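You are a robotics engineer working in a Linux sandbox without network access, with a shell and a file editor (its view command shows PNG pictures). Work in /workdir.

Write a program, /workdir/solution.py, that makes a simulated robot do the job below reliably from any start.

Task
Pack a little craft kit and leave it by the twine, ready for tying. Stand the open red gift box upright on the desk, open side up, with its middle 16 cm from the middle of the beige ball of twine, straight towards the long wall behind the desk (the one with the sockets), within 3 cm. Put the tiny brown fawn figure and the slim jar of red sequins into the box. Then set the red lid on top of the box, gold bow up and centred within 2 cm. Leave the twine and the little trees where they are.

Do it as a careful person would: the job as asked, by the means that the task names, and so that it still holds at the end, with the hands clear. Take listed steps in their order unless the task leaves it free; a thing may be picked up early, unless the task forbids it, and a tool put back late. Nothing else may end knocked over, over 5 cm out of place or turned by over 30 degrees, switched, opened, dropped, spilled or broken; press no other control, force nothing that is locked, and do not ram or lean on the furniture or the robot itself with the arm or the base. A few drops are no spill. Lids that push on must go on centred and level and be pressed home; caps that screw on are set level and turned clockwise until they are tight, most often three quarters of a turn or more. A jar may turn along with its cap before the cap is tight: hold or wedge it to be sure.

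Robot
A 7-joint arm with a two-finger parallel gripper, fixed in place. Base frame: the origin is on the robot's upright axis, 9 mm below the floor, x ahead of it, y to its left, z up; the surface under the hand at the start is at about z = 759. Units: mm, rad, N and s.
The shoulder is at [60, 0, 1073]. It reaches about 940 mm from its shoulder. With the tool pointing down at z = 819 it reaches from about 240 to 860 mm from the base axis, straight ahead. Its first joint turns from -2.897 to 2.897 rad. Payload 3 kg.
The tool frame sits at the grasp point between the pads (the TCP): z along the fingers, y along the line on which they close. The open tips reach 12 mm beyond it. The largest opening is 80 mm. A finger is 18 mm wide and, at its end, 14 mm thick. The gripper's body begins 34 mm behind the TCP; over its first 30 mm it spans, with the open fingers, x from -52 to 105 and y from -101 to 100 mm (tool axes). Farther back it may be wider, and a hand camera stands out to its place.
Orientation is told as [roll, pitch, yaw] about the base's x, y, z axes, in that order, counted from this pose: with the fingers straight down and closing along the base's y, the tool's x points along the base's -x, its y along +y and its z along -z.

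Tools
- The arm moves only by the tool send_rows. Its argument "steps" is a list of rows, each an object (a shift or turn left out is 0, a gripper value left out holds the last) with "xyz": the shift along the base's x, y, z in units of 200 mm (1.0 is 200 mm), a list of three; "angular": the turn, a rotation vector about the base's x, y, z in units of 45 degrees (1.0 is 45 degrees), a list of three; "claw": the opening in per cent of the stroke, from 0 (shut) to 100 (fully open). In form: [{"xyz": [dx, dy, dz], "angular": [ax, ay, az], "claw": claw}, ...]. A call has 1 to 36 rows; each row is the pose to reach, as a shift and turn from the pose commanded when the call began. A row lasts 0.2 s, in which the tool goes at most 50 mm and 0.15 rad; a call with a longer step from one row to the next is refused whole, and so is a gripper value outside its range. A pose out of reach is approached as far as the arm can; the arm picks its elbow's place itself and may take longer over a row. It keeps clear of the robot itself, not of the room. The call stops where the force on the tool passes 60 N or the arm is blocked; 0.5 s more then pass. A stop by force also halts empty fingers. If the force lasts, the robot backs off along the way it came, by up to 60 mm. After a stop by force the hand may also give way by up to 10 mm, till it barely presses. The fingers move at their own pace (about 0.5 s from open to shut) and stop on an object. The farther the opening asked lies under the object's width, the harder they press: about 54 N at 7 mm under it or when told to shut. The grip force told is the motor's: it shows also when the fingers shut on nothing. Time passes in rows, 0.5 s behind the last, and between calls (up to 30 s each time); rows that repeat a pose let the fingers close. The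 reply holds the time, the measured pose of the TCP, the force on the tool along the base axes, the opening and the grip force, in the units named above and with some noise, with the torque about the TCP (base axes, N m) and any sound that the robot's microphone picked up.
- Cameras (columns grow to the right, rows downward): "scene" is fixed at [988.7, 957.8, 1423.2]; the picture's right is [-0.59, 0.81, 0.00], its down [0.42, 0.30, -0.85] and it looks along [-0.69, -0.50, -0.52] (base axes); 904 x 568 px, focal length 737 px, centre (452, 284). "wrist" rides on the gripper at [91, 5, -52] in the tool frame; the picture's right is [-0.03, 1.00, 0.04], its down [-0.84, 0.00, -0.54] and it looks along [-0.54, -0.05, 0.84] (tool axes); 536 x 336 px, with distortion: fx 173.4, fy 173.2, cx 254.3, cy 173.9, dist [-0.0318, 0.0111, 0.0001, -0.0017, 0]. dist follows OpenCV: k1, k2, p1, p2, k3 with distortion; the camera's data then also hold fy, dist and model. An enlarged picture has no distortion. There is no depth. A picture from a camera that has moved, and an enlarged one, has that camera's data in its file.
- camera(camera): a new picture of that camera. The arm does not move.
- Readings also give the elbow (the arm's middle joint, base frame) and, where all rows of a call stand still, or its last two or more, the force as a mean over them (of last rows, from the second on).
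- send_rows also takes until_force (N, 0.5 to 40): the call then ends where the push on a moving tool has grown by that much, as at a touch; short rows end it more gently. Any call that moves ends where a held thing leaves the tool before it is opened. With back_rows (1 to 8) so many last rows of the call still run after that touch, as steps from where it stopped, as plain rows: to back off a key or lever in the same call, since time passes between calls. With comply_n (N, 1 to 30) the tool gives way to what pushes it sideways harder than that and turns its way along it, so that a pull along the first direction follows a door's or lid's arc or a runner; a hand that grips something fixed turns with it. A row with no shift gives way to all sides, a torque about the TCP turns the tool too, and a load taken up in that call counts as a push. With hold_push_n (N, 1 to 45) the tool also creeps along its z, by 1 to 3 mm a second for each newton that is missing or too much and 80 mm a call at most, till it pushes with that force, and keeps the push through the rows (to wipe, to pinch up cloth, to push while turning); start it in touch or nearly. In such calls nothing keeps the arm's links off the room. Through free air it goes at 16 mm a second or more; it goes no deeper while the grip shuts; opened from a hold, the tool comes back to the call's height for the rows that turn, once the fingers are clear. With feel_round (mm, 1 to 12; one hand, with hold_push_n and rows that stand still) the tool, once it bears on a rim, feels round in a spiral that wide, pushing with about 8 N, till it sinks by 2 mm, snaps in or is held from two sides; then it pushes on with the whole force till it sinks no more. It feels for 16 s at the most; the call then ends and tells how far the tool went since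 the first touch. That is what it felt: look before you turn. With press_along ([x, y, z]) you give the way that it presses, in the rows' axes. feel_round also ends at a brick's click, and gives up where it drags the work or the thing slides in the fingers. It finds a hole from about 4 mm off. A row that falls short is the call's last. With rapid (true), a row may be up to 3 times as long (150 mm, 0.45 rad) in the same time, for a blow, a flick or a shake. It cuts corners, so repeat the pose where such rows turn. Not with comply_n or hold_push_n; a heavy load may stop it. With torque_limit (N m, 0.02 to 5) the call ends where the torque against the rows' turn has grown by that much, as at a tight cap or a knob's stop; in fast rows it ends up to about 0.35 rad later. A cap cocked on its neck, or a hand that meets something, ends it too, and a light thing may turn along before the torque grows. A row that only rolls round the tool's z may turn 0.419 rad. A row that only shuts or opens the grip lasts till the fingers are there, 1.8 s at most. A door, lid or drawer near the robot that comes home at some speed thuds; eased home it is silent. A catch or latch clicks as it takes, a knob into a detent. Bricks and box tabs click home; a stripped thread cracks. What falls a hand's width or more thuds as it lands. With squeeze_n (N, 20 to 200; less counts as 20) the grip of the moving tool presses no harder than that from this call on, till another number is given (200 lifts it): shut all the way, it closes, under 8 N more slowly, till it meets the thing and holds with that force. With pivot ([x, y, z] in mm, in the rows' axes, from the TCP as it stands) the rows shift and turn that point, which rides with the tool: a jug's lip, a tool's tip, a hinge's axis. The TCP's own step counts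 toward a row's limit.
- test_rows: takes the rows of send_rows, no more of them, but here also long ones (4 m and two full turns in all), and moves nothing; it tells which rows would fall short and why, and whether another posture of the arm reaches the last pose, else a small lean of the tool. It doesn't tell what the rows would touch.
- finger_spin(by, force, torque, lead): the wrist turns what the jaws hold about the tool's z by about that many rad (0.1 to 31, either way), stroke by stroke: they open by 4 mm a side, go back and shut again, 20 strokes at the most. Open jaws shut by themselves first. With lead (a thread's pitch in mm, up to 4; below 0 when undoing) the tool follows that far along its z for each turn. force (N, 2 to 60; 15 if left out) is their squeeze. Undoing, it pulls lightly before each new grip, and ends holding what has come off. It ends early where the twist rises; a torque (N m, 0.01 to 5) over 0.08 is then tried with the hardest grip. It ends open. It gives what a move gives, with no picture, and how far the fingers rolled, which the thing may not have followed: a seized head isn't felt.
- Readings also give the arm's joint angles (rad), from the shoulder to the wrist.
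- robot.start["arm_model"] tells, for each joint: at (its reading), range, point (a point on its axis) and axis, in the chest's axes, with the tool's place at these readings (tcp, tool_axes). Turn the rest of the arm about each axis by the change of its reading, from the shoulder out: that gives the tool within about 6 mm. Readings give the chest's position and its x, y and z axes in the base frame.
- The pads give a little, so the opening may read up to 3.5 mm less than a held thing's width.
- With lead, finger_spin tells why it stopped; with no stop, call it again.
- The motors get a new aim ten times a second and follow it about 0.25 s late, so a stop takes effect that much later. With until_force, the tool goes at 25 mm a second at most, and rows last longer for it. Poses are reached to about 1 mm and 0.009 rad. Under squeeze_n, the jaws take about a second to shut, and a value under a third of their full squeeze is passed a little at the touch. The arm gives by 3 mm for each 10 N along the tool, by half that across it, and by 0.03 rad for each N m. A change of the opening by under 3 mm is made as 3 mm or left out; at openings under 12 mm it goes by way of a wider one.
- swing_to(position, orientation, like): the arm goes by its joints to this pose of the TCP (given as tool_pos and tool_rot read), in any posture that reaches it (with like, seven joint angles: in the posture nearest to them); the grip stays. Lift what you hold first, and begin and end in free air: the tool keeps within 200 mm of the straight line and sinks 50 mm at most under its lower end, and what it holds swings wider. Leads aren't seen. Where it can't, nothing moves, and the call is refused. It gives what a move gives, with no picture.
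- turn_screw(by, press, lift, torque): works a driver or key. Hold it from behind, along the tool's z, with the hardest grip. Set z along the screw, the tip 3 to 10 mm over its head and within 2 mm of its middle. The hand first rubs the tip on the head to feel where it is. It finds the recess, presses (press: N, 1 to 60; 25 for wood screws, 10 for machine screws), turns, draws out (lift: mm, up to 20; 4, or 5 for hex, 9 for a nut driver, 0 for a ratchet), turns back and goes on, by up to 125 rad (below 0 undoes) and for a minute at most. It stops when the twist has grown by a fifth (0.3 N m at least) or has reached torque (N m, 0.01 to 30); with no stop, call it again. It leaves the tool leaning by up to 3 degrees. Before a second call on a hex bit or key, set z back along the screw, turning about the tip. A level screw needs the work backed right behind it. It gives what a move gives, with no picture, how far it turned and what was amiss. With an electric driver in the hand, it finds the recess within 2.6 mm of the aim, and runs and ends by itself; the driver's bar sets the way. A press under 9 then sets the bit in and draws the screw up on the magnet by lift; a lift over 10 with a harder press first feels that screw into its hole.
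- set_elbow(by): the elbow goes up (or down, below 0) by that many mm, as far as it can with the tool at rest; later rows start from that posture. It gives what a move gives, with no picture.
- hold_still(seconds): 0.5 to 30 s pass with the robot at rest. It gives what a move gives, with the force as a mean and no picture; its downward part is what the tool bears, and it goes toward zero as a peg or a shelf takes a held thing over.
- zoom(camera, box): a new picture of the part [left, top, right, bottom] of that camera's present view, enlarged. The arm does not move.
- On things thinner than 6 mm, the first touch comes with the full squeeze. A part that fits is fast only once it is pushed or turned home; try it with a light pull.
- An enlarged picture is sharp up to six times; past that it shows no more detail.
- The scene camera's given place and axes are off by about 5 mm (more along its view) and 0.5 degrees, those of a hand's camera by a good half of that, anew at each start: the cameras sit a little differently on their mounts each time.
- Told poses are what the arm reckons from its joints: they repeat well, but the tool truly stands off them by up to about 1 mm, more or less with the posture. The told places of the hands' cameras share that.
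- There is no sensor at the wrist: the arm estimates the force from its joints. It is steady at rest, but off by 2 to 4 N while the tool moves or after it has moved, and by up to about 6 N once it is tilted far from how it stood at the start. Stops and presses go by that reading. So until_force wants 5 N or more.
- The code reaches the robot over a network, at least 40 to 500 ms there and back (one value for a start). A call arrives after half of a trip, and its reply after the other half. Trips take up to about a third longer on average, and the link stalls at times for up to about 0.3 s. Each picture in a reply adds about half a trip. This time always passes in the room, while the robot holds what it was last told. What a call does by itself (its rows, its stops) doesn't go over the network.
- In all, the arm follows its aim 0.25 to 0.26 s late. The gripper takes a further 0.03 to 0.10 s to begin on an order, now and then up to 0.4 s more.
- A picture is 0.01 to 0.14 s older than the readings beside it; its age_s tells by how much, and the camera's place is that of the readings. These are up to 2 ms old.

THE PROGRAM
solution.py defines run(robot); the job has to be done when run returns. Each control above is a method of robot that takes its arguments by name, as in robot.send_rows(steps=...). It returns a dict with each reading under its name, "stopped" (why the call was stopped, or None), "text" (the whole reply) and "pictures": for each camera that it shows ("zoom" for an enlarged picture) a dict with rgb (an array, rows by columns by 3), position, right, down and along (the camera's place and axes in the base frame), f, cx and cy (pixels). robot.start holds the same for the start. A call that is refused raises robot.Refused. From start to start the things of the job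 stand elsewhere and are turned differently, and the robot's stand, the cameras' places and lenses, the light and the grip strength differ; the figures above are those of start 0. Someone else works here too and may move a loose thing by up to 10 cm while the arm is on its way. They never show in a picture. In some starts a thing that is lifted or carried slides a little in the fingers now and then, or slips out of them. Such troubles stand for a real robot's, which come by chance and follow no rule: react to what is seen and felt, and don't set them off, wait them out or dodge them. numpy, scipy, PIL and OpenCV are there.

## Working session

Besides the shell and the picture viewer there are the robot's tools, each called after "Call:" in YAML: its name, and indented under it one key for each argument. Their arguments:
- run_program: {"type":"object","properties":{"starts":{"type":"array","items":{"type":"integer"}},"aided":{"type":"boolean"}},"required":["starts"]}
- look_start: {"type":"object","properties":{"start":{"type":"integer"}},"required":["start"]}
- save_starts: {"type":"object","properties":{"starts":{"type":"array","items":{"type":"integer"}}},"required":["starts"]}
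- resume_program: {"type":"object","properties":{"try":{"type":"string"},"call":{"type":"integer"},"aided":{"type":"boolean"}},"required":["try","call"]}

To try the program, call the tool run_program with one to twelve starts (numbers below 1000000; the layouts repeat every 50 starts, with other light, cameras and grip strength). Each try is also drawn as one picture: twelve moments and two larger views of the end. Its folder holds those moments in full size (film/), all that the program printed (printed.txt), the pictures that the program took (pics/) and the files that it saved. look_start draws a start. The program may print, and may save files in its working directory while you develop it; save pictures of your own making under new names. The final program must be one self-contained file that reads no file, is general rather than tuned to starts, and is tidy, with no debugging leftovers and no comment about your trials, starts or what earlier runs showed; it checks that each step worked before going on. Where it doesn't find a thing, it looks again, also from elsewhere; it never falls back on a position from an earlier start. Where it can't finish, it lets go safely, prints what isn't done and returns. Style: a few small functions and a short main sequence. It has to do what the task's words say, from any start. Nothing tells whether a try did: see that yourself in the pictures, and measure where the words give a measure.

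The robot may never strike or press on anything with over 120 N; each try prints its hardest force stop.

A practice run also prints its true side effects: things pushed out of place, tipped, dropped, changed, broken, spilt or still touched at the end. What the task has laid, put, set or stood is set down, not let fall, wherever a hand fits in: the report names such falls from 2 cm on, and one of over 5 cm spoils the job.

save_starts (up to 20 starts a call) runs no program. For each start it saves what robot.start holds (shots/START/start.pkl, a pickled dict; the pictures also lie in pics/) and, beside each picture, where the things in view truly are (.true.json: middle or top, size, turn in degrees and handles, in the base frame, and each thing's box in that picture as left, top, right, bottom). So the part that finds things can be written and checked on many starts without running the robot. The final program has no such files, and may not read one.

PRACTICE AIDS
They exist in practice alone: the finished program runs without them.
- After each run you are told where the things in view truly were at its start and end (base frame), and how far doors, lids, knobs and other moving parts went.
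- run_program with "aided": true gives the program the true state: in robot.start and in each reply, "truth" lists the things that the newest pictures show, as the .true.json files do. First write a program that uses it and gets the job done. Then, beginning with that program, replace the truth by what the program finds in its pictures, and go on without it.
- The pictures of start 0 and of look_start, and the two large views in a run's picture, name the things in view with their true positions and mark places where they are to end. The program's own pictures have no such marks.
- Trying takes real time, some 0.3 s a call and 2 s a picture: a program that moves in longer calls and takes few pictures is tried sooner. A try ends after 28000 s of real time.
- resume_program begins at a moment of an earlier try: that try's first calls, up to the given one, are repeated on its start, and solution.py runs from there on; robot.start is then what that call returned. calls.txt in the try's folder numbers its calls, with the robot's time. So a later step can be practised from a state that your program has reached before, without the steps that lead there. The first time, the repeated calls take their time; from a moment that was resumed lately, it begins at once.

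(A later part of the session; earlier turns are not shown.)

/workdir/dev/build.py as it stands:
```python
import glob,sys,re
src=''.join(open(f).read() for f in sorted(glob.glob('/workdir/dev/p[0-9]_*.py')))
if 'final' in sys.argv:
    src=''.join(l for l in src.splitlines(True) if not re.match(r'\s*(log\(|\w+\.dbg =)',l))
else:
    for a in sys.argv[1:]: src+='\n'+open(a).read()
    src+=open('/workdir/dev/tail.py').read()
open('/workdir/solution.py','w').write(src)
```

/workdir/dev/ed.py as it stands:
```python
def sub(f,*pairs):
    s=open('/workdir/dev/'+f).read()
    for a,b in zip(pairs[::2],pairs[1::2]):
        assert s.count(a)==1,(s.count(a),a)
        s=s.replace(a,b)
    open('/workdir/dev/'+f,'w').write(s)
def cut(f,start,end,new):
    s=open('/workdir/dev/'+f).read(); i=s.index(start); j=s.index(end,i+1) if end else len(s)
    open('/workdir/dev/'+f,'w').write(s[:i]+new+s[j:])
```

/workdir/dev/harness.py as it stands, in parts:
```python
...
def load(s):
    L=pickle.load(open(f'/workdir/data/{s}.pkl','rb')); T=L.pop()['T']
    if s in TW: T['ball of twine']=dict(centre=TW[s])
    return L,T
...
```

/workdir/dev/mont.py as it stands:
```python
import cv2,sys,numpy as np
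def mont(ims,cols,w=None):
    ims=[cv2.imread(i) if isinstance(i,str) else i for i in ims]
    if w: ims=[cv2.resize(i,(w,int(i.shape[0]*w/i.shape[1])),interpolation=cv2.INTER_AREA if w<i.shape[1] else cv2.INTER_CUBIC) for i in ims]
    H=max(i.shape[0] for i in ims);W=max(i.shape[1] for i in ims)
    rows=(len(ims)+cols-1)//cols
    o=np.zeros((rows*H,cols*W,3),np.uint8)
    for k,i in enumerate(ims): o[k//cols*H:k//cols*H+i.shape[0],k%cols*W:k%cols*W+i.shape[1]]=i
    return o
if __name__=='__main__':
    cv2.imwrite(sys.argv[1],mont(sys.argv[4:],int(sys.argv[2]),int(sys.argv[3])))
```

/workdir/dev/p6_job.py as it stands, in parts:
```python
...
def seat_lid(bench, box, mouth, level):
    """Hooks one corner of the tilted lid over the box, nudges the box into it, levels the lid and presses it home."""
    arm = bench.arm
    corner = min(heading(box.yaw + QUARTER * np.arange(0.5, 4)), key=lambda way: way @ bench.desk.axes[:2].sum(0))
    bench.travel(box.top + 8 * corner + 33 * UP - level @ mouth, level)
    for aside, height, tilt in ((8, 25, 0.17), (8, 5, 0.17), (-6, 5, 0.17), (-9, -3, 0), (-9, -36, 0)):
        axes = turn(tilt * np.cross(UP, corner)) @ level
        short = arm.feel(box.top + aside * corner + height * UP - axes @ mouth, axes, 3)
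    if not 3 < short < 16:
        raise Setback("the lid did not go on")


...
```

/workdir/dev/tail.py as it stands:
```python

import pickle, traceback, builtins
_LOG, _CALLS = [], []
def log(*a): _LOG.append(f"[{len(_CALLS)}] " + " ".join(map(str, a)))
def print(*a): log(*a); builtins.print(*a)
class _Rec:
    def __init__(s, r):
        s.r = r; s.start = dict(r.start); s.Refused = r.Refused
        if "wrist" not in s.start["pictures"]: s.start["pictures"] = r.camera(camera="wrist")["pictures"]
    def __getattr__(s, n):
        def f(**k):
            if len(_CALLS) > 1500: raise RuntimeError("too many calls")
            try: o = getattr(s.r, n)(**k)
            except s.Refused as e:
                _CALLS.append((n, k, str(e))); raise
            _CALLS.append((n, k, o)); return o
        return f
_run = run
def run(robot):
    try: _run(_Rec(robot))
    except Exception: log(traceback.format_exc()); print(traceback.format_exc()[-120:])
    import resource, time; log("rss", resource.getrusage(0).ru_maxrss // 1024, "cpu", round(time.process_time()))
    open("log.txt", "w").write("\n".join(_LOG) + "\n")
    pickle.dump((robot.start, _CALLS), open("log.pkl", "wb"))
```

```bash
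cd /workdir/dev; cat calls.py res.py lg2.sh rk.sh pics.py; ls ../runs/039_start115
```

```text
import pickle,sys,glob,numpy as np
d=glob.glob(f'/workdir/runs/{sys.argv[1]}')[0]
st,C=pickle.load(open(d+'/log.pkl','rb'))
a,b=(int(sys.argv[2]),int(sys.argv[3])) if len(sys.argv)>2 else (0,9999)
for i,(n,k,o) in enumerate(C,1):
    if not a<=i<=b or n=='zoom': continue
    if isinstance(o,str): print(i,n,o); continue
    print(i,n[:5],len(k.get('steps',[])),(np.array(k['steps'][-1].get('xyz',0))*200).round() if 'steps' in k else '',o.get('tool_pos'),'w',o.get('gripper_width'),'F',o.get('wrist_force'),'q',np.round(o.get('joint angles',0),1).tolist(),(o.get('stopped') or '')[:50])
import sys,re,glob
for d in sorted(glob.glob(f'/workdir/runs/{sys.argv[1]}*')):
    t=open(d+'/log.txt').read(); f=lambda p:re.findall(p,t)
    print(d.split('_')[-1],'grips',' '.join(f(r'grip 0 (\S+)')),'| gaps',' '.join(a+'/'+b for a,b in f(r'grasp gap (\S+) mid \[.* (\d+)\.\]')),'| rim',[sum(map(int,r.split())) for r in f(r'rim \[(.*)\]')],'gain',[max(map(int,r.split())) for r in f(r' gain \[(.*)\]')],'cands',len(f('cand')),'refind',len(f('refind')),'held',' '.join(f(r'held (.*)')[-1].split()) if f('held ') else '',' '.join(''.join(f(r'closed.*')).split()))
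#!/bin/bash
# short log
grep -E 'Setback|grip 0|gap| gain|stroke|closed|held|Not done|close 0\.[4-9]|Error|line' /workdir/runs/$1/log.txt | sed -E 's/  */ /g; s/ lean.*//; s/cand .* close/c/' | tr '\n' ';' | cut -c1-${2:-2500}; echo
#!/bin/bash
for r in /workdir/runs/$1*; do echo -n "${r##*_}: "; grep -hE "cand.* 21.0|roomy|stroke|grasp gap|Setback|grip 0" $r/log.txt | sed -E 's/  */ /g; s/ mid.*along/ al/; s/stroke.*tilt/s/; s/cand.*close/c/; s/grasp //; s/ 21.0$//; s/\. / /g' | sed -E '/ c |Setb/!s/^\[[0-9]+\] //' | tail -n +4 | tr '\n' ';' | cut -c1-1500; echo; done
import pickle,sys,glob,numpy as np,cv2
from mont import mont
ims=[]
for a in sys.argv[2:]:
    if 'start' in a: st,C=pickle.load(open(glob.glob(f'/workdir/runs/{a}')[0]+'/log.pkl','rb')); continue
    lo,hi=(list(map(int,a.split('-')))*2)[:2] if '-' in a else (int(a),int(a))
    for i in range(lo,hi+1):
        n,k,o=C[i-1]
        if n in('zoom','camera'):
            im=np.ascontiguousarray(list(o['pictures'].values())[0]['rgb'][...,::-1]); cv2.putText(im,str(i),(5,20),0,.6,(255,0,0),2); ims.append(im)
cv2.imwrite('/tmp/a.png',mont(ims,int(sys.argv[1]),min(536,1600//int(sys.argv[1]))))
calls.txt
film
film.png
log.pkl
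log.txt
pics
printed.txt
solution.py
```

```bash
cd /workdir/dev; python3 - <<'E'
import pickle
st,C=pickle.load(open('../runs/039_start115/log.pkl','rb'))
for i in (621,622,623,624): print(i, C[i-1][2]['text'][:600].replace('\n',' | ')); print()
E
python3 pics.py 3 039_start115 606-612; ./rk.sh 039_start115
```

```text
621 time: 991.2 | tool_pos: [-37.4, 800.0, 756.6] | tool_rot: [-0.012, -0.091, 2.693] | wrist_force: [0.4, -1.6, 1.1] | wrist_torque: [0.03, 0.05, 0.1] | gripper_width: 42.3 | grasp_force: 0.2 | joint angles: [1.639, 1.365, 0.098, 0.677, -0.028, 1.045, -1.023] | elbow: [30.1, 325.0, 1057.0] | joints allow a turn about the tool's z of: [3.142, -2.793] | chest position: [0.2, -0.1, 1072.8] | chest axes: [[1.0, 0.0, 0.0], [0.0, 1.0, 0.0], [0.0, 0.0, 1.0]] | stopped in row 5: the force on the tool changed by as much as was asked; the commanded pose now lies on the row's line, as far along as the tool got

622 time: 992.9 | tool_pos: [-37.5, 800.0, 756.7] | tool_rot: [-0.019, -0.091, 2.693] | wrist_force: [0.6, -0.8, -0.6] | mean force: [0.58, -0.83, -0.24] | wrist_torque: [0.19, 0.01, 0.03] | gripper_width: 15.7 | grasp_force: 17.0 | joint angles: [1.639, 1.349, 0.096, 0.705, -0.03, 1.026, -1.021] | elbow: [30.0, 324.9, 1062.0] | joints allow a turn about the tool's z of: [3.142, -2.793] | chest position: [0.2, -0.1, 1072.8] | chest axes: [[1.0, 0.0, 0.0], [0.0, 1.0, 0.0], [0.0, 0.0, 1.0]]

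623 time: 995.2 | tool_pos: [-37.4, 800.6, 892.8] | tool_rot: [-0.016, -0.087, 2.692] | wrist_force: [0.3, 0.0, -0.7] | wrist_torque: [0.05, -0.06, 0.09] | gripper_width: 0.0 | grasp_force: 17.0 | joint angles: [1.621, 1.082, 0.119, 0.845, -0.042, 1.159, -1.002] | elbow: [33.9, 317.1, 1149.0] | joints allow a turn about the tool's z of: [3.142, -2.793] | chest position: [0.2, -0.1, 1072.8] | chest axes: [[1.0, 0.0, 0.0], [0.0, 1.0, 0.0], [0.0, 0.0, 1.0]] | heard: thud, thud, thud, thud | stopped in row 7: the held thing left the tool; the commanded pose is now the measured one

624 time: 996.4 | tool_pos: [-37.5, 800.7, 892.6] | tool_rot: [-0.016, -0.087, 2.692] | wrist_force: [0.4, 0.1, -1.0] | mean force: [0.3, 0.12, -0.97] | wrist_torque: [0.03, -0.04, 0.07] | gripper_width: 14.0 | grasp_force: 0.0 | joint angles: [1.621, 1.084, 0.119, 0.845, -0.042, 1.159, -1.002] | elbow: [33.9, 317.1, 1149.0] | joints allow a turn about the tool's z of: [3.142, -2.793] | chest position: [0.2, -0.1, 1072.8] | chest axes: [[1.0, 0.0, 0.0], [0.0, 1.0, 0.0], [0.0, 0.0, 1.0]]

start115: [197] c 0.55 [280 35 16.] 52.0;gap -21.3 al 0.76;gap -20.6 al 0.58;roomy [161 65 16.] [10.3];s 18.0 to [237 44 16.];grip 0 27.4;[207] Setback: a thing slipped out of the fingers.;[262] c 0.54 [280 35 16.] 52.0;gap -20.3 al 0.63;gap -18.8 al 0.56;roomy [163 66 16.] [10.4];s 18.0 to [237 44 16.];grip 0 27.4;[334] c 0.42 [282 62 4.] 143.0;gap -7.1 al 0.62;gap -7.5 al 0.60;roomy [154 54 4.] [6.8];s 5.0 to [240 48 4.];grip 0 27.4;[405] c 0.42 [248 62 4.] 160.0;gap -7.9 al 0.66;gap -7.5 al 0.88;roomy [116 83 4.] [9.4];s 2.0 to [205 52 4.];grip 0 27.4;[415] Setback: a thing slipped out of the fingers.;[470] c 0.41 [248 62 4.] 160.0;gap -7.5 al 0.88;gap -7.5 al 0.88;roomy [116 83 4.] [9.4];s 2.0 to [205 52 4.];grip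 0 27.4;[541] c 0.43 [206 51 4.] 149.0;gap -2.5 al 0.41;gap -2.5 al 0.21;roomy [113 84 4.] [11.3];s 1.0 to [162 57 4.];grip 0 27.4;[612] c 0.42 [161 58 4.] 23.0;gap 6.7 al 0.75;gap 6.7 al 0.78;grip 0 15.7;[623] Setback: a thing slipped out of the fingers.;[678] c 0.00 [196 121 4.] 46.0;[684] c 0.12 [325 429 4.] 132.0;[688] c 0.17 [102 292 4.] 57.0;[696] c 0.11 [371 206 28.] 52.0;[702] c 0.10 [342 368 4.] 126.0;[731] c 0.00 [398 536 4.] 46.0;[735] c 0.13 [325 430 4.] 132.0;[739] c 0.00 [537 548 16.] 143.0;[743] c 0.08 [264 407 4.] 126.0;[747] c 0.01 [384 543 16.] 143.0;[747] Setback: the fawn was not found.;[794] c 0.00 [196 121 4.] 46.0;[800] c 0.17 [102 292 4.] 57.0;[804] c 0.13 [325 429 4.] 132.0;[808] c 0.08 [343 368 4.] 132.0;[812] c 0.00 [365 424 4.] 97.0;[841] c 0.00 
```

View /tmp/a.png

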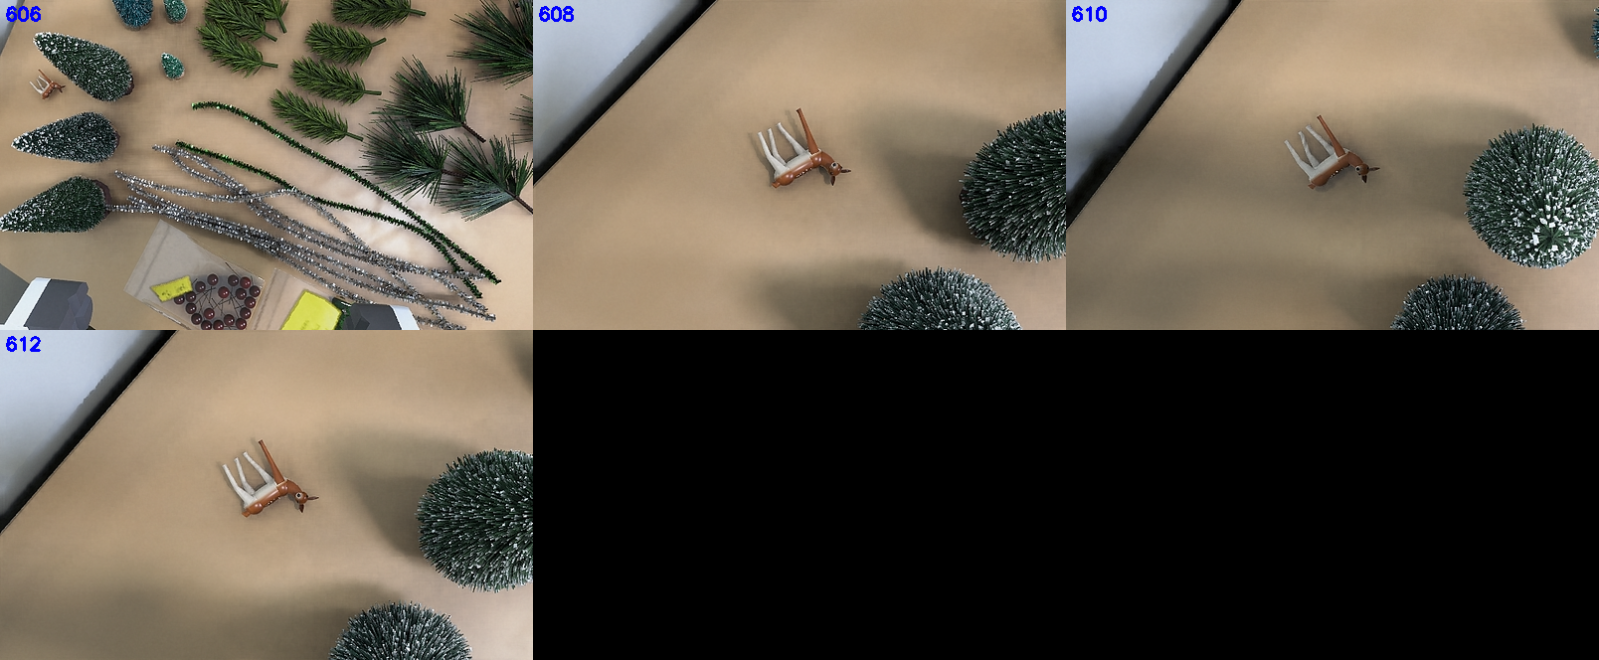

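```bash
cd /workdir/dev; cat > /tmp/e.py <<'E'
from ed import *
sub('p6_job.py','if not 3 < short < 16:','if not 3 < short < 20:')
E
PYTHONPATH=$PYTHONPATH:. python3 /tmp/e.py && python3 build.py && python3 -m py_compile ../solution.py && echo ok
```

```text
ok
```

Call:
run_program:
  starts: [20,21,22,23,24,25,26,27,28,29]

```text
start 20: the program ran to its end; ended at 2048 s after 1079 calls; force stops 0; side effects: fawn on the floor; picture: runs/040_start20/film.png
truly, at the start (base frame, mm): gift box middle [486.0, 137.0, 796.0], turned 11.0 degrees; craft desk top [1224.0, 370.0, 748.0], turned 3.0 degrees; fawn figurine middle [425.0, 636.0, 762.0], turned 106.0 degrees; sequin jar middle [658.0, 608.0, 786.0], turned 4.0 degrees; box lid middle [732.0, -154.0, 774.0], turned 170.0 degrees; pom-pom zip bag middle [481.0, 330.0, 752.0]; neon yellow pom-pom middle [520.0, 310.0, 753.0], turned 3.0 degrees; white pom-pom middle [518.0, 320.0, 753.0], turned 3.0 degrees; tinsel pipe cleaner middle [516.0, 385.0, 753.0]; tinsel pipe cleaner middle [521.0, 397.0, 753.0]; berry zip bag middle [456.0, 439.0, 751.0]; tinsel pipe cleaner middle [516.0, 399.0, 750.0]; tinsel pipe cleaner middle [547.0, 399.0, 751.0]; tinsel pipe cleaner middle [542.0, 418.0, 754.0]; tinsel pipe cleaner middle [567.0, 392.0, 754.0]; tinsel pipe cleaner middle [564.0, 400.0, 750.0]
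truly, at the end (base frame, mm): gift box middle [786.0, 184.0, 796.0], turned 3.0 degrees; sequin jar middle [754.0, 177.0, 790.0], turned -64.0 degrees; box lid middle [757.0, -155.0, 774.0], turned 170.0 degrees; ball of twine middle [794.0, 26.0, 782.0], turned 3.0 degrees; sequin jar cap middle [754.0, 177.0, 825.0], turned -64.0 degrees; white glue pot middle [974.0, 157.0, 771.0], turned 3.0 degrees; glitter snowflake middle [825.0, 319.0, 749.0], turned -11.0 degrees; pine pick middle [691.0, 299.0, 765.0], turned -9.0 degrees; sponge middle [924.0, 322.0, 764.0]; small wood slice middle [1147.0, -89.0, 753.0], turned 3.0 degrees; glitter snowflake middle [765.0, 345.0, 750.0], turned 178.0 degrees; pine pick middle [639.0, 320.0, 765.0], turned 3.0 degrees; pine pick middle [718.0, 362.0, 766.0], turned 3.0 degrees
Setback: a thing slipped out of the fingers.
Setback: the hand met something on its way to the fawn.
Setback: the hand met something on its way to the fawn.
Setback: the hand met something on its way to the fawn.
Setback: the hand met something on its way to the fawn.
Setback: the hand met something on its way to the fawn.
Setback: the hand met something on its way to the fawn.
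Setback: the fawn was not found.
Not done: put the fawn into the box; set the lid on the box.

start 21: the program ran to its end; ended at 431 s after 264 calls; force stops 0; side effects: none; picture: runs/040_start21/film.png
truly, at the start (base frame, mm): gift box middle [415.0, -348.0, 807.0], turned 124.0 degrees; craft desk top [953.0, -742.0, 758.0], turned -51.0 degrees; fawn figurine middle [600.0, 20.0, 772.0], turned -58.0 degrees; sequin jar middle [816.0, -171.0, 796.0], turned -62.0 degrees; box lid middle [176.0, -416.0, 784.0], turned 106.0 degrees; white pom-pom middle [459.0, -202.0, 763.0], turned -51.0 degrees; white pom-pom middle [467.0, -208.0, 763.0], turned -51.0 degrees; white pom-pom middle [452.0, -196.0, 763.0], turned -51.0 degrees; white pom-pom middle [474.0, -214.0, 763.0], turned -51.0 degrees; white pom-pom middle [444.0, -189.0, 763.0], turned -51.0 degrees; white pom-pom middle [482.0, -219.0, 763.0], turned -51.0 degrees; white pom-pom middle [436.0, -183.0, 763.0], turned -51.0 degrees; white pom-pom middle [428.0, -175.0, 763.0], turned -51.0 degrees; white pom-pom middle [468.0, -199.0, 763.0], turned -51.0 degrees; white pom-pom middle [461.0, -192.0, 763.0], turned -51.0 degrees; white pom-pom middle [453.0, -186.0, 763.0], turned -51.0 degrees
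truly, at the end (base frame, mm): gift box middle [566.0, -516.0, 807.0], turned 129.0 degrees; craft desk top [953.0, -742.0, 758.0], turned -51.0 degrees; box lid middle [566.0, -516.0, 855.0], turned 129.0 degrees; ball of twine middle [443.0, -607.0, 790.0], turned -51.0 degrees; white glue pot middle [635.0, -663.0, 781.0], turned -51.0 degrees; glitter snowflake middle [677.0, -428.0, 761.0], turned -30.0 degrees; pine pick middle [555.0, -343.0, 776.0], turned -88.0 degrees; sponge middle [747.0, -546.0, 774.0]; glitter snowflake middle [665.0, -384.0, 761.0], turned 123.0 degrees; pine pick middle [652.0, -336.0, 776.0], turned -51.0 degrees; glitter snowflake middle [737.0, -427.0, 759.0], turned 137.0 degrees; pine pick middle [572.0, -296.0, 775.0], turned -51.0 degrees; glitter snowflake middle [693.0, -362.0, 761.0], turned -83.0 degrees; glitter snowflake middle [711.0, -345.0, 762.0], turned -50.0 degrees; glitter snowflake middle [745.0, -377.0, 762.0], turned -83.0 degrees; pine pick middle [631.0, -280.0, 775.0], turned -51.0 degrees
The kit is packed.

start 22: the program ran to its end; ended at 417 s after 261 calls; force stops 0; side effects: none; picture: runs/040_start22/film.png
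truly, at the start (base frame, mm): gift box middle [341.0, 317.0, 793.0], turned 122.0 degrees; sequin jar middle [206.0, 843.0, 783.0], turned 39.0 degrees; box lid middle [494.0, 119.0, 771.0], turned -127.0 degrees; tall green bottle-brush tree middle [82.0, 680.0, 801.0], turned 39.0 degrees; berry zip bag middle [143.0, 584.0, 748.0]; wired craft berry middle [153.0, 580.0, 750.0], turned -120.0 degrees; leaning frosted bottle-brush tree middle [112.0, 724.0, 798.0], turned 39.0 degrees; pom-pom zip bag middle [227.0, 510.0, 749.0]; tinsel pipe cleaner middle [216.0, 587.0, 747.0]; tinsel pipe cleaner middle [226.0, 600.0, 758.0]; tinsel pipe cleaner middle [215.0, 611.0, 753.0]
truly, at the end (base frame, mm): gift box middle [473.0, 502.0, 793.0], turned 128.0 degrees; craft desk top [807.0, 977.0, 745.0], turned 39.0 degrees; box lid middle [472.0, 503.0, 842.0], turned -142.0 degrees; ball of twine middle [564.0, 379.0, 778.0], turned 39.0 degrees; pine pick middle [423.0, 611.0, 762.0], turned 49.0 degrees; pine pick middle [361.0, 594.0, 761.0], turned 39.0 degrees; glitter snowflake middle [460.0, 679.0, 746.0], turned -146.0 degrees; pine pick middle [401.0, 674.0, 762.0], turned 39.0 degrees; white pom-pom middle [285.0, 504.0, 750.0], turned 39.0 degrees; white pom-pom middle [280.0, 496.0, 750.0], turned 39.0 degrees; white pom-pom middle [276.0, 509.0, 750.0], turned 39.0 degrees; white pom-pom middle [274.0, 489.0, 750.0], turned 39.0 degrees; pine pick middle [320.0, 622.0, 762.0], turned 39.0 degrees; white pom-pom middle [271.0, 501.0, 750.0], turned 39.0 degrees; white pom-pom middle [268.0, 481.0, 750.0], turned 39.0 degrees; neon yellow pom-pom middle [271.0, 517.0, 750.0], turned 39.0 degrees
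The kit is packed.

start 23: the program ran to its end; ended at 617 s after 338 calls; force stops 0; side effects: none; picture: runs/040_start23/film.png
truly, at the start (base frame, mm): gift box middle [426.0, 404.0, 807.0], turned -48.0 degrees; craft desk top [764.0, 1020.0, 758.0], turned 39.0 degrees; fawn figurine middle [32.0, 646.0, 773.0], turned -122.0 degrees; sequin jar middle [171.0, 864.0, 797.0], turned 53.0 degrees; box lid middle [615.0, 255.0, 784.0], turned 50.0 degrees; white pom-pom middle [203.0, 488.0, 764.0], turned 39.0 degrees; white pom-pom middle [197.0, 506.0, 764.0], turned 39.0 degrees; white pom-pom middle [184.0, 505.0, 763.0], turned 39.0 degrees; light green pom-pom middle [194.0, 548.0, 763.0], turned 39.0 degrees; light green pom-pom middle [179.0, 522.0, 763.0], turned 39.0 degrees; light green pom-pom middle [205.0, 564.0, 764.0], turned 39.0 degrees; light green pom-pom middle [170.0, 518.0, 763.0], turned 39.0 degrees; light green pom-pom middle [178.0, 540.0, 764.0], turned 39.0 degrees; pom-pom zip bag middle [188.0, 548.0, 762.0]; pine pick middle [322.0, 633.0, 776.0], turned 39.0 degrees; pine pick middle [280.0, 660.0, 777.0], turned 39.0 degrees
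truly, at the end (base frame, mm): gift box middle [554.0, 644.0, 807.0], turned -51.0 degrees; craft desk top [764.0, 1020.0, 758.0], turned 39.0 degrees; box lid middle [554.0, 643.0, 855.0], turned 39.0 degrees; ball of twine middle [644.0, 518.0, 796.0], turned 39.0 degrees; white glue pot middle [706.0, 658.0, 781.0], turned 18.0 degrees; glitter snowflake middle [460.0, 713.0, 760.0], turned 86.0 degrees; sponge middle [556.0, 789.0, 775.0]; pine pick middle [365.0, 657.0, 776.0], turned 39.0 degrees; glitter snowflake middle [409.0, 727.0, 761.0], turned -146.0 degrees; pine pick middle [361.0, 713.0, 776.0], turned 39.0 degrees; pine pick middle [322.0, 633.0, 776.0], turned 39.0 degrees; glitter snowflake middle [386.0, 755.0, 762.0], turned 8.0 degrees; glitter snowflake middle [418.0, 784.0, 762.0], turned -151.0 degrees; pine pick middle [306.0, 692.0, 775.0], turned 39.0 degrees; glitter snowflake middle [369.0, 773.0, 762.0], turned 41.0 degrees; glitter snowflake middle [401.0, 808.0, 764.0], turned 7.0 degrees
Setback: it found no way there; nothing moved.
The kit is packed.

start 24: the program ran to its end; ended at 433 s after 261 calls; force stops 0; side effects: none; picture: runs/040_start24/film.png
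truly, at the start (base frame, mm): gift box middle [413.0, 119.0, 798.0], turned 97.0 degrees; craft desk top [1133.0, 374.0, 749.0], turned 5.0 degrees; fawn figurine middle [394.0, 614.0, 763.0], turned -72.0 degrees; sequin jar middle [586.0, 568.0, 787.0], turned -6.0 degrees; box lid middle [536.0, -96.0, 775.0], turned -87.0 degrees; wired craft berry middle [359.0, 383.0, 754.0], turned 80.0 degrees; wired craft berry middle [366.0, 387.0, 754.0], turned -151.0 degrees; tall green bottle-brush tree middle [364.0, 524.0, 805.0], turned 5.0 degrees; wired craft berry middle [392.0, 376.0, 754.0], turned 51.0 degrees; wired craft berry middle [361.0, 401.0, 754.0], turned -116.0 degrees; wired craft berry middle [378.0, 388.0, 754.0], turned -153.0 degrees; wired craft berry middle [392.0, 392.0, 754.0], turned 85.0 degrees; berry zip bag middle [362.0, 409.0, 753.0]; pom-pom zip bag middle [392.0, 302.0, 753.0]; light green pom-pom middle [397.0, 299.0, 754.0], turned 5.0 degrees; light green pom-pom middle [415.0, 306.0, 755.0], turned 5.0 degrees
truly, at the end (base frame, mm): craft desk top [1133.0, 374.0, 749.0], turned 5.0 degrees; box lid middle [750.0, 202.0, 847.0], turned -84.0 degrees; ball of twine middle [760.0, 49.0, 784.0], turned 5.0 degrees; white glue pot middle [893.0, 150.0, 772.0], turned 5.0 degrees; glitter snowflake middle [750.0, 293.0, 750.0], turned -19.0 degrees; glitter snowflake middle [676.0, 315.0, 752.0], turned 179.0 degrees; sponge middle [865.0, 324.0, 766.0]; pine pick middle [600.0, 294.0, 766.0], turned 5.0 degrees; glitter snowflake middle [762.0, 359.0, 750.0], turned 137.0 degrees; glitter snowflake middle [659.0, 349.0, 752.0], turned -46.0 degrees; pine pick middle [628.0, 343.0, 767.0], turned 5.0 degrees; pine pick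 middle [550.0, 298.0, 767.0], turned 5.0 degrees; glitter snowflake middle [713.0, 400.0, 753.0], turned -26.0 degrees; glitter snowflake middle [668.0, 388.0, 753.0], turned 7.0 degrees; pine pick middle [570.0, 356.0, 766.0], turned 5.0 degrees; glitter snowflake middle [704.0, 418.0, 750.0], turned -178.0 degrees
The kit is packed.

start 25: the program ran to its end; ended at 532 s after 263 calls; force stops 0; side effects: none; picture: runs/040_start25/film.png
truly, at the start (base frame, mm): gift box middle [360.0, 389.0, 793.0], turned 44.0 degrees; craft desk top [658.0, 1004.0, 744.0], turned 44.0 degrees; fawn figurine middle [94.0, 678.0, 758.0], turned 64.0 degrees; sequin jar middle [74.0, 811.0, 782.0], turned 60.0 degrees; box lid middle [481.0, 206.0, 770.0], turned 23.0 degrees; pom-pom zip bag middle [127.0, 483.0, 748.0]; white pom-pom middle [147.0, 425.0, 749.0], turned 44.0 degrees; tinsel pipe cleaner middle [110.0, 555.0, 749.0]; wired craft berry middle [34.0, 531.0, 749.0], turned 52.0 degrees; tinsel pipe cleaner middle [109.0, 561.0, 747.0]; wired craft berry middle [33.0, 538.0, 749.0], turned 31.0 degrees; tinsel pipe cleaner middle [92.0, 578.0, 751.0]; tinsel pipe cleaner middle [134.0, 581.0, 749.0]; tinsel pipe cleaner middle [131.0, 578.0, 747.0]; tinsel pipe cleaner middle [112.0, 581.0, 748.0]; berry zip bag middle [36.0, 548.0, 748.0]
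truly, at the end (base frame, mm): gift box middle [474.0, 640.0, 793.0], turned 44.0 degrees; craft desk top [658.0, 1004.0, 744.0], turned 44.0 degrees; box lid middle [474.0, 640.0, 841.0], turned 44.0 degrees; ball of twine middle [576.0, 524.0, 777.0], turned 44.0 degrees; white glue pot middle [612.0, 679.0, 767.0], turned 44.0 degrees; sponge middle [481.0, 783.0, 761.0]; glitter snowflake middle [395.0, 730.0, 745.0], turned -8.0 degrees; pine pick middle [314.0, 604.0, 761.0], turned 25.0 degrees; glitter snowflake middle [331.0, 682.0, 747.0], turned -141.0 degrees; glitter snowflake middle [335.0, 738.0, 747.0], turned -146.0 degrees; pine pick middle [284.0, 663.0, 762.0], turned 44.0 degrees; glitter snowflake middle [306.0, 707.0, 747.0], turned 13.0 degrees; glitter snowflake middle [350.0, 795.0, 747.0], turned -5.0 degrees; pine pick middle [252.0, 580.0, 762.0], turned 44.0 degrees; glitter snowflake middle [287.0, 724.0, 747.0], turned 46.0 degrees; glitter snowflake middle [336.0, 809.0, 745.0], turned -157.0 degrees
The kit is packed.

start 26: the program ran to its end; ended at 539 s after 345 calls; force stops 0; side effects: none; picture: runs/040_start26/film.png
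truly, at the start (base frame, mm): gift box middle [378.0, 350.0, 795.0], turned -36.0 degrees; craft desk top [696.0, 1054.0, 746.0], turned 45.0 degrees; fawn figurine middle [103.0, 499.0, 760.0], turned 12.0 degrees; sequin jar middle [111.0, 863.0, 784.0], turned 50.0 degrees; box lid middle [671.0, 299.0, 772.0], turned 56.0 degrees
truly, at the end (base frame, mm): gift box middle [491.0, 601.0, 795.0], turned -46.0 degrees; craft desk top [696.0, 1054.0, 746.0], turned 45.0 degrees; box lid middle [491.0, 601.0, 843.0], turned 45.0 degrees; ball of twine middle [595.0, 487.0, 779.0], turned 45.0 degrees; white glue pot middle [604.0, 691.0, 769.0], turned 35.0 degrees; glitter snowflake middle [414.0, 693.0, 747.0], turned -98.0 degrees; pine pick middle [334.0, 655.0, 763.0], turned 45.0 degrees; pine pick middle [292.0, 627.0, 763.0], turned 45.0 degrees; pine pick middle [324.0, 711.0, 764.0], turned 45.0 degrees; glitter snowflake middle [431.0, 804.0, 747.0], turned 71.0 degrees; glitter snowflake middle [345.0, 755.0, 750.0], turned 13.0 degrees; glitter snowflake middle [374.0, 787.0, 750.0], turned -146.0 degrees; sponge middle [516.0, 848.0, 762.0]; pine pick middle [271.0, 685.0, 763.0], turned 45.0 degrees; pine pick middle [248.0, 651.0, 764.0], turned 45.0 degrees; glitter snowflake middle [326.0, 772.0, 750.0], turned 46.0 degrees
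Setback: a thing slipped out of the fingers.
Setback: a thing slipped out of the fingers.
Setback: a thing slipped out of the fingers.
The kit is packed.

start 27: the program ran to its end; ended at 410 s after 262 calls; force stops 0; side effects: none; picture: runs/040_start27/film.png
truly, at the start (base frame, mm): gift box middle [475.0, 369.0, 802.0], turned -35.0 degrees; fawn figurine middle [63.0, 753.0, 767.0], turned -130.0 degrees; sequin jar middle [154.0, 781.0, 791.0], turned 37.0 degrees; box lid middle [604.0, 216.0, 779.0], turned -111.0 degrees
truly, at the end (base frame, mm): gift box middle [555.0, 594.0, 802.0], turned -42.0 degrees; craft desk top [714.0, 1007.0, 753.0], turned 48.0 degrees; box lid middle [555.0, 594.0, 850.0], turned -132.0 degrees; ball of twine middle [666.0, 486.0, 788.0], turned 48.0 degrees; glitter snowflake middle [447.0, 669.0, 756.0], turned 23.0 degrees; white glue pot middle [737.0, 684.0, 776.0], turned 56.0 degrees; pine pick middle [374.0, 589.0, 771.0], turned 48.0 degrees; glitter snowflake middle [406.0, 666.0, 756.0], turned -137.0 degrees; sponge middle [519.0, 788.0, 769.0]; pine pick middle [361.0, 644.0, 771.0], turned 48.0 degrees; pine pick middle [334.0, 559.0, 770.0], turned 48.0 degrees; glitter snowflake middle [407.0, 722.0, 757.0], turned -143.0 degrees; glitter snowflake middle [380.0, 689.0, 757.0], turned 16.0 degrees; glitter snowflake middle [360.0, 705.0, 757.0], turned 49.0 degrees; glitter snowflake middle [387.0, 744.0, 759.0], turned 16.0 degrees; pine pick middle [309.0, 615.0, 770.0], turned 48.0 degrees
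The kit is packed.

start 28: the program ran to its end; ended at 529 s after 265 calls; force stops 0; side effects: none; picture: runs/040_start28/film.png
truly, at the start (base frame, mm): gift box middle [371.0, 509.0, 807.0], turned 123.0 degrees; craft desk top [641.0, 1105.0, 758.0], turned 46.0 degrees; fawn figurine middle [-16.0, 602.0, 773.0], turned 33.0 degrees; sequin jar middle [57.0, 904.0, 796.0], turned 63.0 degrees; box lid middle [495.0, 300.0, 784.0], turned 44.0 degrees; white pom-pom middle [127.0, 526.0, 763.0], turned 46.0 degrees; light green pom-pom middle [119.0, 543.0, 764.0], turned 46.0 degrees; dark green pom-pom middle [110.0, 552.0, 764.0], turned 46.0 degrees; white pom-pom middle [147.0, 511.0, 763.0], turned 46.0 degrees; white pom-pom middle [144.0, 520.0, 764.0], turned 46.0 degrees; white pom-pom middle [139.0, 529.0, 764.0], turned 46.0 degrees; neon yellow pom-pom middle [132.0, 554.0, 764.0], turned 46.0 degrees; white pom-pom middle [158.0, 529.0, 764.0], turned 45.0 degrees; pom-pom zip bag middle [126.0, 569.0, 762.0]; white pom-pom middle [150.0, 546.0, 764.0], turned 46.0 degrees; light green pom-pom middle [131.0, 570.0, 764.0], turned 46.0 degrees
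truly, at the end (base frame, mm): gift box middle [474.0, 694.0, 807.0], turned 136.0 degrees; craft desk top [641.0, 1105.0, 758.0], turned 46.0 degrees; box lid middle [475.0, 695.0, 855.0], turned 46.0 degrees; ball of twine middle [582.0, 583.0, 794.0], turned 46.0 degrees; white glue pot middle [604.0, 780.0, 781.0], turned 46.0 degrees; glitter snowflake middle [339.0, 757.0, 759.0], turned -101.0 degrees; pine pick middle [289.0, 698.0, 776.0], turned 46.0 degrees; glitter snowflake middle [361.0, 795.0, 759.0], turned 23.0 degrees; pine pick middle [277.0, 754.0, 776.0], turned 46.0 degrees; pine pick middle [248.0, 669.0, 775.0], turned 46.0 degrees; glitter snowflake middle [298.0, 798.0, 761.0], turned 15.0 degrees; glitter snowflake middle [326.0, 830.0, 761.0], turned -145.0 degrees; sponge middle [440.0, 898.0, 775.0]; pine pick middle [225.0, 726.0, 775.0], turned 46.0 degrees; glitter snowflake middle [278.0, 814.0, 762.0], turned 47.0 degrees; pine pick middle [203.0, 691.0, 776.0], turned 46.0 degrees
The kit is packed.

start 29: the program ran to its end; ended at 819 s after 472 calls; force stops 0; side effects: none; picture: runs/040_start29/film.png
truly, at the start (base frame, mm): gift box middle [239.0, 441.0, 804.0], turned 46.0 degrees; craft desk top [602.0, 1093.0, 755.0], turned 46.0 degrees; fawn figurine middle [61.0, 911.0, 769.0], turned -163.0 degrees; sequin jar middle [28.0, 878.0, 793.0], turned 34.0 degrees; box lid middle [581.0, 343.0, 781.0], turned 48.0 degrees; white pom-pom middle [106.0, 500.0, 760.0], turned 46.0 degrees; white pom-pom middle [98.0, 518.0, 760.0], turned 46.0 degrees; white pom-pom middle [85.0, 515.0, 760.0], turned 46.0 degrees; white pom-pom middle [117.0, 518.0, 760.0], turned 45.0 degrees; light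 green pom-pom middle [78.0, 532.0, 760.0], turned 46.0 degrees; neon yellow pom-pom middle [91.0, 543.0, 760.0], turned 46.0 degrees; white pom-pom middle [113.0, 545.0, 760.0], turned 46.0 degrees; dark green pom-pom middle [69.0, 541.0, 760.0], turned 46.0 degrees; white pom-pom middle [124.0, 543.0, 760.0], turned 46.0 degrees; white pom-pom middle [133.0, 543.0, 760.0], turned 46.0 degrees; light green pom-pom middle [90.0, 559.0, 760.0], turned 46.0 degrees
truly, at the end (base frame, mm): gift box middle [234.0, 489.0, 804.0], turned 45.0 degrees; craft desk top [602.0, 1093.0, 755.0], turned 46.0 degrees; box lid middle [234.0, 488.0, 852.0], turned 46.0 degrees; ball of twine middle [340.0, 380.0, 792.0], turned 46.0 degrees; white pom-pom middle [138.0, 551.0, 760.0], turned 46.0 degrees; white pom-pom middle [133.0, 543.0, 760.0], turned 46.0 degrees; white pom-pom middle [117.0, 518.0, 760.0], turned 45.0 degrees; white pom-pom middle [112.0, 510.0, 760.0], turned 46.0 degrees; white pom-pom middle [124.0, 543.0, 760.0], turned 46.0 degrees; white pom-pom middle [134.0, 563.0, 760.0], turned 46.0 degrees; white pom-pom middle [106.0, 500.0, 760.0], turned 46.0 degrees; white pom-pom middle [103.0, 510.0, 760.0], turned 46.0 degrees; white pom-pom middle [122.0, 562.0, 760.0], turned 46.0 degrees; neon yellow pom-pom middle [127.0, 570.0, 760.0], turned 46.0 degrees; white pom-pom middle [113.0, 545.0, 760.0], turned 46.0 degrees; white pom-pom middle [98.0, 518.0, 760.0], turned 46.0 degrees
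The kit is packed.
```

```bash
cd /workdir/dev; python3 res.py 040 | cut -c1-260; echo; grep -E "cand.*close 0.[3-9]|roomy|stroke|grasp gap|Setback|grip 0|lift|again" ../runs/040_start20/log.txt | sed -E 's/  */ /g' | cut -c1-120 | head -90
```

```text
start20 grips 3.1 27.5 5.9 | gaps 12.5/7 12.2/2 12.6/2 2.5/2 2.5/4 2.5/8 2.5/5 2.5/3 2.5/5 2.5/3 2.5/7 2.5/7 2.5/8 2.5/2 2.5/5 | rim [95] gain [154, 0] cands 59 refind 0 held  
start21 grips 2.9 27.8 6.1 0.0 17.7 | gaps 12.1/6 12.7/1 12.7/1 | rim [77, 116] gain [288, 112] cands 2 refind 0 held [0.8 1.3 0.9] -1.4 68.3 closed [-1.7 -9.3 3.6]
start22 grips 3.1 27.9 13.3 0.3 17.7 | gaps 12.2/6 12.2/1 7.1/2 | rim [106, 120] gain [90, 91] cands 2 refind 0 held [ 0.4 0.7 -0.6] -0.7 68.4 closed [ 8. -1.3 3.6]
start23 grips 3.0 27.9 6.3 6.3 0.0 17.7 | gaps 12.4/6 12.5/1 11.7/2 12.2/1 12.5/1 | rim [108, 101] gain [426, 0, 74] cands 3 refind 0 held [-2.7 -1.6 2.1] -0.0 67.4 closed [11.5 -0.4 3.8]
start24 grips 3.0 27.4 5.8 0.0 17.8 | gaps 12.7/6 5.3/2 5.0/2 | rim [106, 120] gain [148, 74] cands 2 refind 0 held [ 1.1 -0.6 1.3] -1.1 69.0 closed [ 7. -4.6 3.6]
start25 grips 3.0 27.8 5.7 0.0 17.6 | gaps 12.2/6 7.5/2 7.5/2 | rim [78, 117] gain [554, 83] cands 2 refind 0 held [-1.4 -0.8 1.4] -1.3 66.7 closed [10.1 2.8 3. ]
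start26 grips 2.9 2.9 27.3 6.1 0.0 17.6 17.6 17.6 | gaps 12.1/6 12.5/2 12.5/2 | rim [104, 115] gain [535, 75] cands 2 refind 0 held [-0.3 -1.6 0.9] -1.3 67.8 closed [9.1 1. 3.2]
start27 grips 3.0 27.7 16.7 0.0 17.8 | gaps 12.2/6 9.4/1 9.4/1 | rim [79, 118] gain [515, 115] cands 2 refind 0 held [-1. -0.2 0.5] -0.3 68.7 closed [8.4 0.7 3.3]
start28 grips 3.1 27.8 6.5 0.0 17.7 | gaps 12.1/6 13.5/1 12.7/1 | rim [66, 100] gain [561, 111] cands 2 refind 0 held [-1.3 -0.7 0.9] -1.6 68.5 closed [8.6 1.9 4.2]
start29 grips 3.1 27.6 27.6 27.6 27.6 2.4 0.0 17.5 | gaps 12.3/6 -25.8/11 -28.5/10 -3.5/10 -2.5/11 -3.6/10 -3.2/11 2.5/11 2.5/10 | rim [103, 105, 106, 104, 120] gain [130, 152, 148, 153, 78] cands 5 refind 0 held [-1.2 -0.1 1.7] -0.4 68.6 closed [ 9.4 -3. 4.5]

[50] again [-0.1 -0.7 15.1]
[68] grip 0 3.1
[72] again [0.5 0.2 4.6]
[126] cand 0.45 was 0.47 close 0.93 [296. 89. 75.] 0.0 29.0
[126] grasp gap 12.5 mid [0. 0. 7.] lean 30 roll 0.00 along 0.93
[126] lift 25
[135] grip 0 27.5
[141] again [0.6 0.2 5.5]
[201] cand 0.37 was 0.37 close 0.56 [65. 48. 16.] 109.0 21.0
[201] grasp gap 12.2 mid [-1. -0. 2.] lean 13 roll -0.08 along 0.35
[201] grasp gap 12.6 mid [-0. -0. 2.] lean 14 roll -0.07 along 0.35
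[211] grip 0 5.9
[212] Setback: a thing slipped out of the fingers.
[336] cand 0.06 was 0.00 close 0.30 [330. 852. 28.] 80.0 21.0
[336] grasp gap 2.5 mid [-7. -0. 2.] lean 11 roll -0.01 along 0.12
[336] grasp gap 2.5 mid [6. 1. 4.] lean 16 roll -0.00 along 0.19
[336] lift 70
[343] again [0.3 0.2 9.9]
[345] Setback: the hand met something on its way to the fawn.
[453] cand 0.08 was 0.00 close 0.33 [334. 853. 28.] 80.0 21.0
[453] grasp gap 2.5 mid [5. 1. 8.] lean 7 roll -0.04 along 0.10
[453] grasp gap 2.5 mid [-5. -1. 5.] lean 16 roll -0.07 along 0.22
[453] lift 45
[460] again [-0.5 -0.5 5.3]
[462] Setback: the hand met something on its way to the fawn.
[570] cand 0.08 was 0.00 close 0.40 [339. 854. 28.] 86.0 21.0
[570] grasp gap 2.5 mid [6. 0. 3.] lean 13 roll 0.02 along 0.05
[570] grasp gap 2.5 mid [-6. -0. 5.] lean 16 roll -0.06 along 0.13
[570] lift 45
[577] again [-0. -0.2 8.7]
[579] Setback: the hand met something on its way to the fawn.
[691] cand 0.06 was 0.00 close 0.39 [339. 853. 28.] 86.0 21.0
[691] grasp gap 2.5 mid [-7. -0. 3.] lean 14 roll 0.05 along 0.04
[691] grasp gap 2.5 mid [-6. 0. 7.] lean 11 roll 0.04 along 0.00
[691] lift 45
[698] again [ 0.3 0.7 10. ]
[700] Setback: the hand met something on its way to the fawn.
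[812] cand 0.06 was 0.00 close 0.33 [345. 854. 28.] 80.0 21.0
[812] grasp gap 2.5 mid [6. 0. 7.] lean 2 roll -0.02 along 0.06
[812] grasp gap 2.5 mid [-5. -0. 8.] lean 12 roll 0.12 along 0.01
[812] lift 45
[819] again [0. 0.8 5. ]
[821] Setback: the hand met something on its way to the fawn.
[941] grasp gap 2.5 mid [8. 1. 2.] lean 11 roll 0.01 along 0.15
[941] grasp gap 2.5 mid [7. 1. 5.] lean 7 roll -0.05 along 0.09
[941] lift 70
[948] again [-0.1 -0.7 9.7]
[950] Setback: the hand met something on its way to the fawn.
[1076] Setback: the fawn was not found.
```

```bash
cd /workdir/dev; grep -B6 -A6 "no way" ../runs/040_start23/log.txt | cut -c1-150; grep -c "swing refused" ../runs/040*/log.txt
```

```text
[203]   grip 42.0 41.7
[205]   feel False [ 0.2 -0.4 -0.5]
[206]   feel False [-0.   0.4  0. ]
[207]   feel False [0.4 0.1 0.2]
[208]   grip 0 6.3
[211] swing refused
[212] Setback: it found no way there; nothing moved.
[215]   feel False [0.1 0.3 0.4]
[216]   grip 20.3 20.1
[218]   grip 80 80.1
[222] gain [0 0]
[228] twine [642.6 520.  833.4]
[232] box [541.7 643.  856.4] 38.7
../runs/040_start20/log.txt:0
../runs/040_start21/log.txt:0
../runs/040_start22/log.txt:0
../runs/040_start23/log.txt:1
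../runs/040_start24/log.txt:0
../runs/040_start25/log.txt:0
../runs/040_start26/log.txt:0
../runs/040_start27/log.txt:0
../runs/040_start28/log.txt:0
../runs/040_start29/log.txt:0
```

```bash
cd /workdir/dev; python3 calls.py 040_start20 205 216 | cut -c1-200; python3 - <<'E'
import pickle
st,C=pickle.load(open('../runs/040_start20/log.pkl','rb'))
print(C[211][2]['text'][-260:])
st,C=pickle.load(open('../runs/040_start23/log.pkl','rb'))
for i in (210,211): print(C[i])
E
python3 calls.py 040_start23 208 213 | cut -c1-200;  python3 pics.py 3 040_start20 197-201 564-570
```

```text
205 send_ 2 0 [431.8, 455.3, 978.4] w 43.6 F [-2.7, -0.1, 0.5] q [0.8, 0.1, 0.1, 2.2, 0.1, 0.6, -0.7] 
206 send_ 8 [ -8. 156. -57.] [424.3, 611.3, 921.4] w 43.6 F [-0.2, 0.1, -0.7] q [0.9, 0.6, 0.1, 1.7, -0.0, 0.6, -0.5] 
207 send_ 7 [ -2.  25. -20.] [423.2, 635.9, 901.0] w 43.6 F [-1.0, -1.6, 2.4] q [1.0, 0.7, 0.1, 1.6, -0.0, 0.6, -0.5] 
208 send_ 23 [  -0.    0. -115.] [422.4, 635.6, 786.2] w 43.6 F [-0.8, 1.7, 3.3] q [1.0, 0.9, 0.1, 1.6, -0.0, 0.5, -0.5] 
209 send_ 5 [  0.   0. -20.] [422.0, 636.3, 766.5] w 43.6 F [-0.6, 1.1, 1.0] q [1.0, 0.9, 0.1, 1.6, -0.0, 0.4, -0.5] 
210 send_ 5 [ 1. -0. -4.] [422.4, 635.9, 764.2] w 43.7 F [-1.7, 1.7, 3.6] q [1.0, 0.9, 0.1, 1.6, -0.0, 0.4, -0.5] 
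211 send_ 2 0 [423.4, 635.9, 762.8] w 5.9 F [-1.7, 0.0, 2.6] q [1.0, 0.9, 0.1, 1.6, -0.0, 0.4, -0.5] 
212 send_ 7 [ -1.   0. 138.] [422.9, 635.4, 899.6] w 0.0 F [-1.3, 0.4, 1.4] q [1.0, 0.7, 0.1, 1.6, -0.0, 0.6, -0.5] stopped in row 7: the held thing left the tool; th
213 send_ 2 0 [422.9, 635.3, 899.6] w 14.0 F [-1.6, 0.5, 1.3] q [1.0, 0.7, 0.1, 1.6, -0.0, 0.6, -0.5] 
214 send_ 2 [ 0.  0. 29.] [422.9, 635.3, 928.4] w 14.0 F [-1.6, -2.4, 0.5] q [1.0, 0.6, 0.1, 1.6, -0.0, 0.7, -0.5] 
215 send_ 2 0 [422.8, 635.5, 928.5] w 79.9 F [-1.8, -2.2, 0.8] q [1.0, 0.6, 0.1, 1.6, -0.0, 0.7, -0.5] 
216 send_ 9 [   9. -180.   50.] [431.7, 455.3, 978.5] w 79.9 F [-0.5, 1.3, -0.3] q [0.7, 0.1, 0.1, 2.2, 0.1, 0.6, -0.7] 
allow a turn about the tool's z of: [2.967, -3.665]
chest position: [0.0, -0.0, 1073.0]
chest axes: [[1.0, 0.0, 0.0], [0.0, 1.0, 0.0], [0.0, 0.0, 1.0]]
heard: thud, thud
stopped in row 7: the held thing left the tool; the commanded pose is now the measured one
('swing_to', {'position': [537.7493015480228, 643.2255618913845, 988.4070432529425], 'orientation': [0.0004993834074840109, -0.0009118832673202792, 2.745685803601357], 'like': [0.9317458090556461, 1.145780565392375, 0.0, 0.46699999999999997, 0.0, 1.529516272928913, -1.8138086359826584]}, 'it found no way there; nothing moved')
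('swing_to', {'position': [537.7493015480228, 643.2255618913845, 988.4070432529425], 'orientation': [0.0004993834074840109, -0.0009118832673202792, 2.745685803601357]}, 'it found no way there; nothing moved')
208 send_ 2 0 [31.4, 643.3, 775.4] w 6.3 F [0.4, 0.0, 1.5] q [1.5, 0.7, 0.1, 1.8, -0.0, 0.6, -2.2] 
209 send_ 16 [250.  -0. 130.] [280.7, 643.3, 905.2] w 6.3 F [-0.3, -0.7, 1.2] q [1.2, 0.6, 0.0, 1.7, 0.0, 0.9, -2.6] 
210 send_ 4 [ 0.  0. 83.] [280.4, 642.8, 988.3] w 6.3 F [0.6, -0.4, 1.9] q [1.2, 0.5, 0.0, 1.6, 0.0, 1.1, -2.6] 
211 swing_to it found no way there; nothing moved
212 swing_to it found no way there; nothing moved
213 send_ 1 [0. 0. 0.] [280.4, 642.8, 988.1] w 6.3 F [0.7, -0.4, 2.4] q [1.2, 0.5, 0.0, 1.6, 0.0, 1.1, -2.6] 
```

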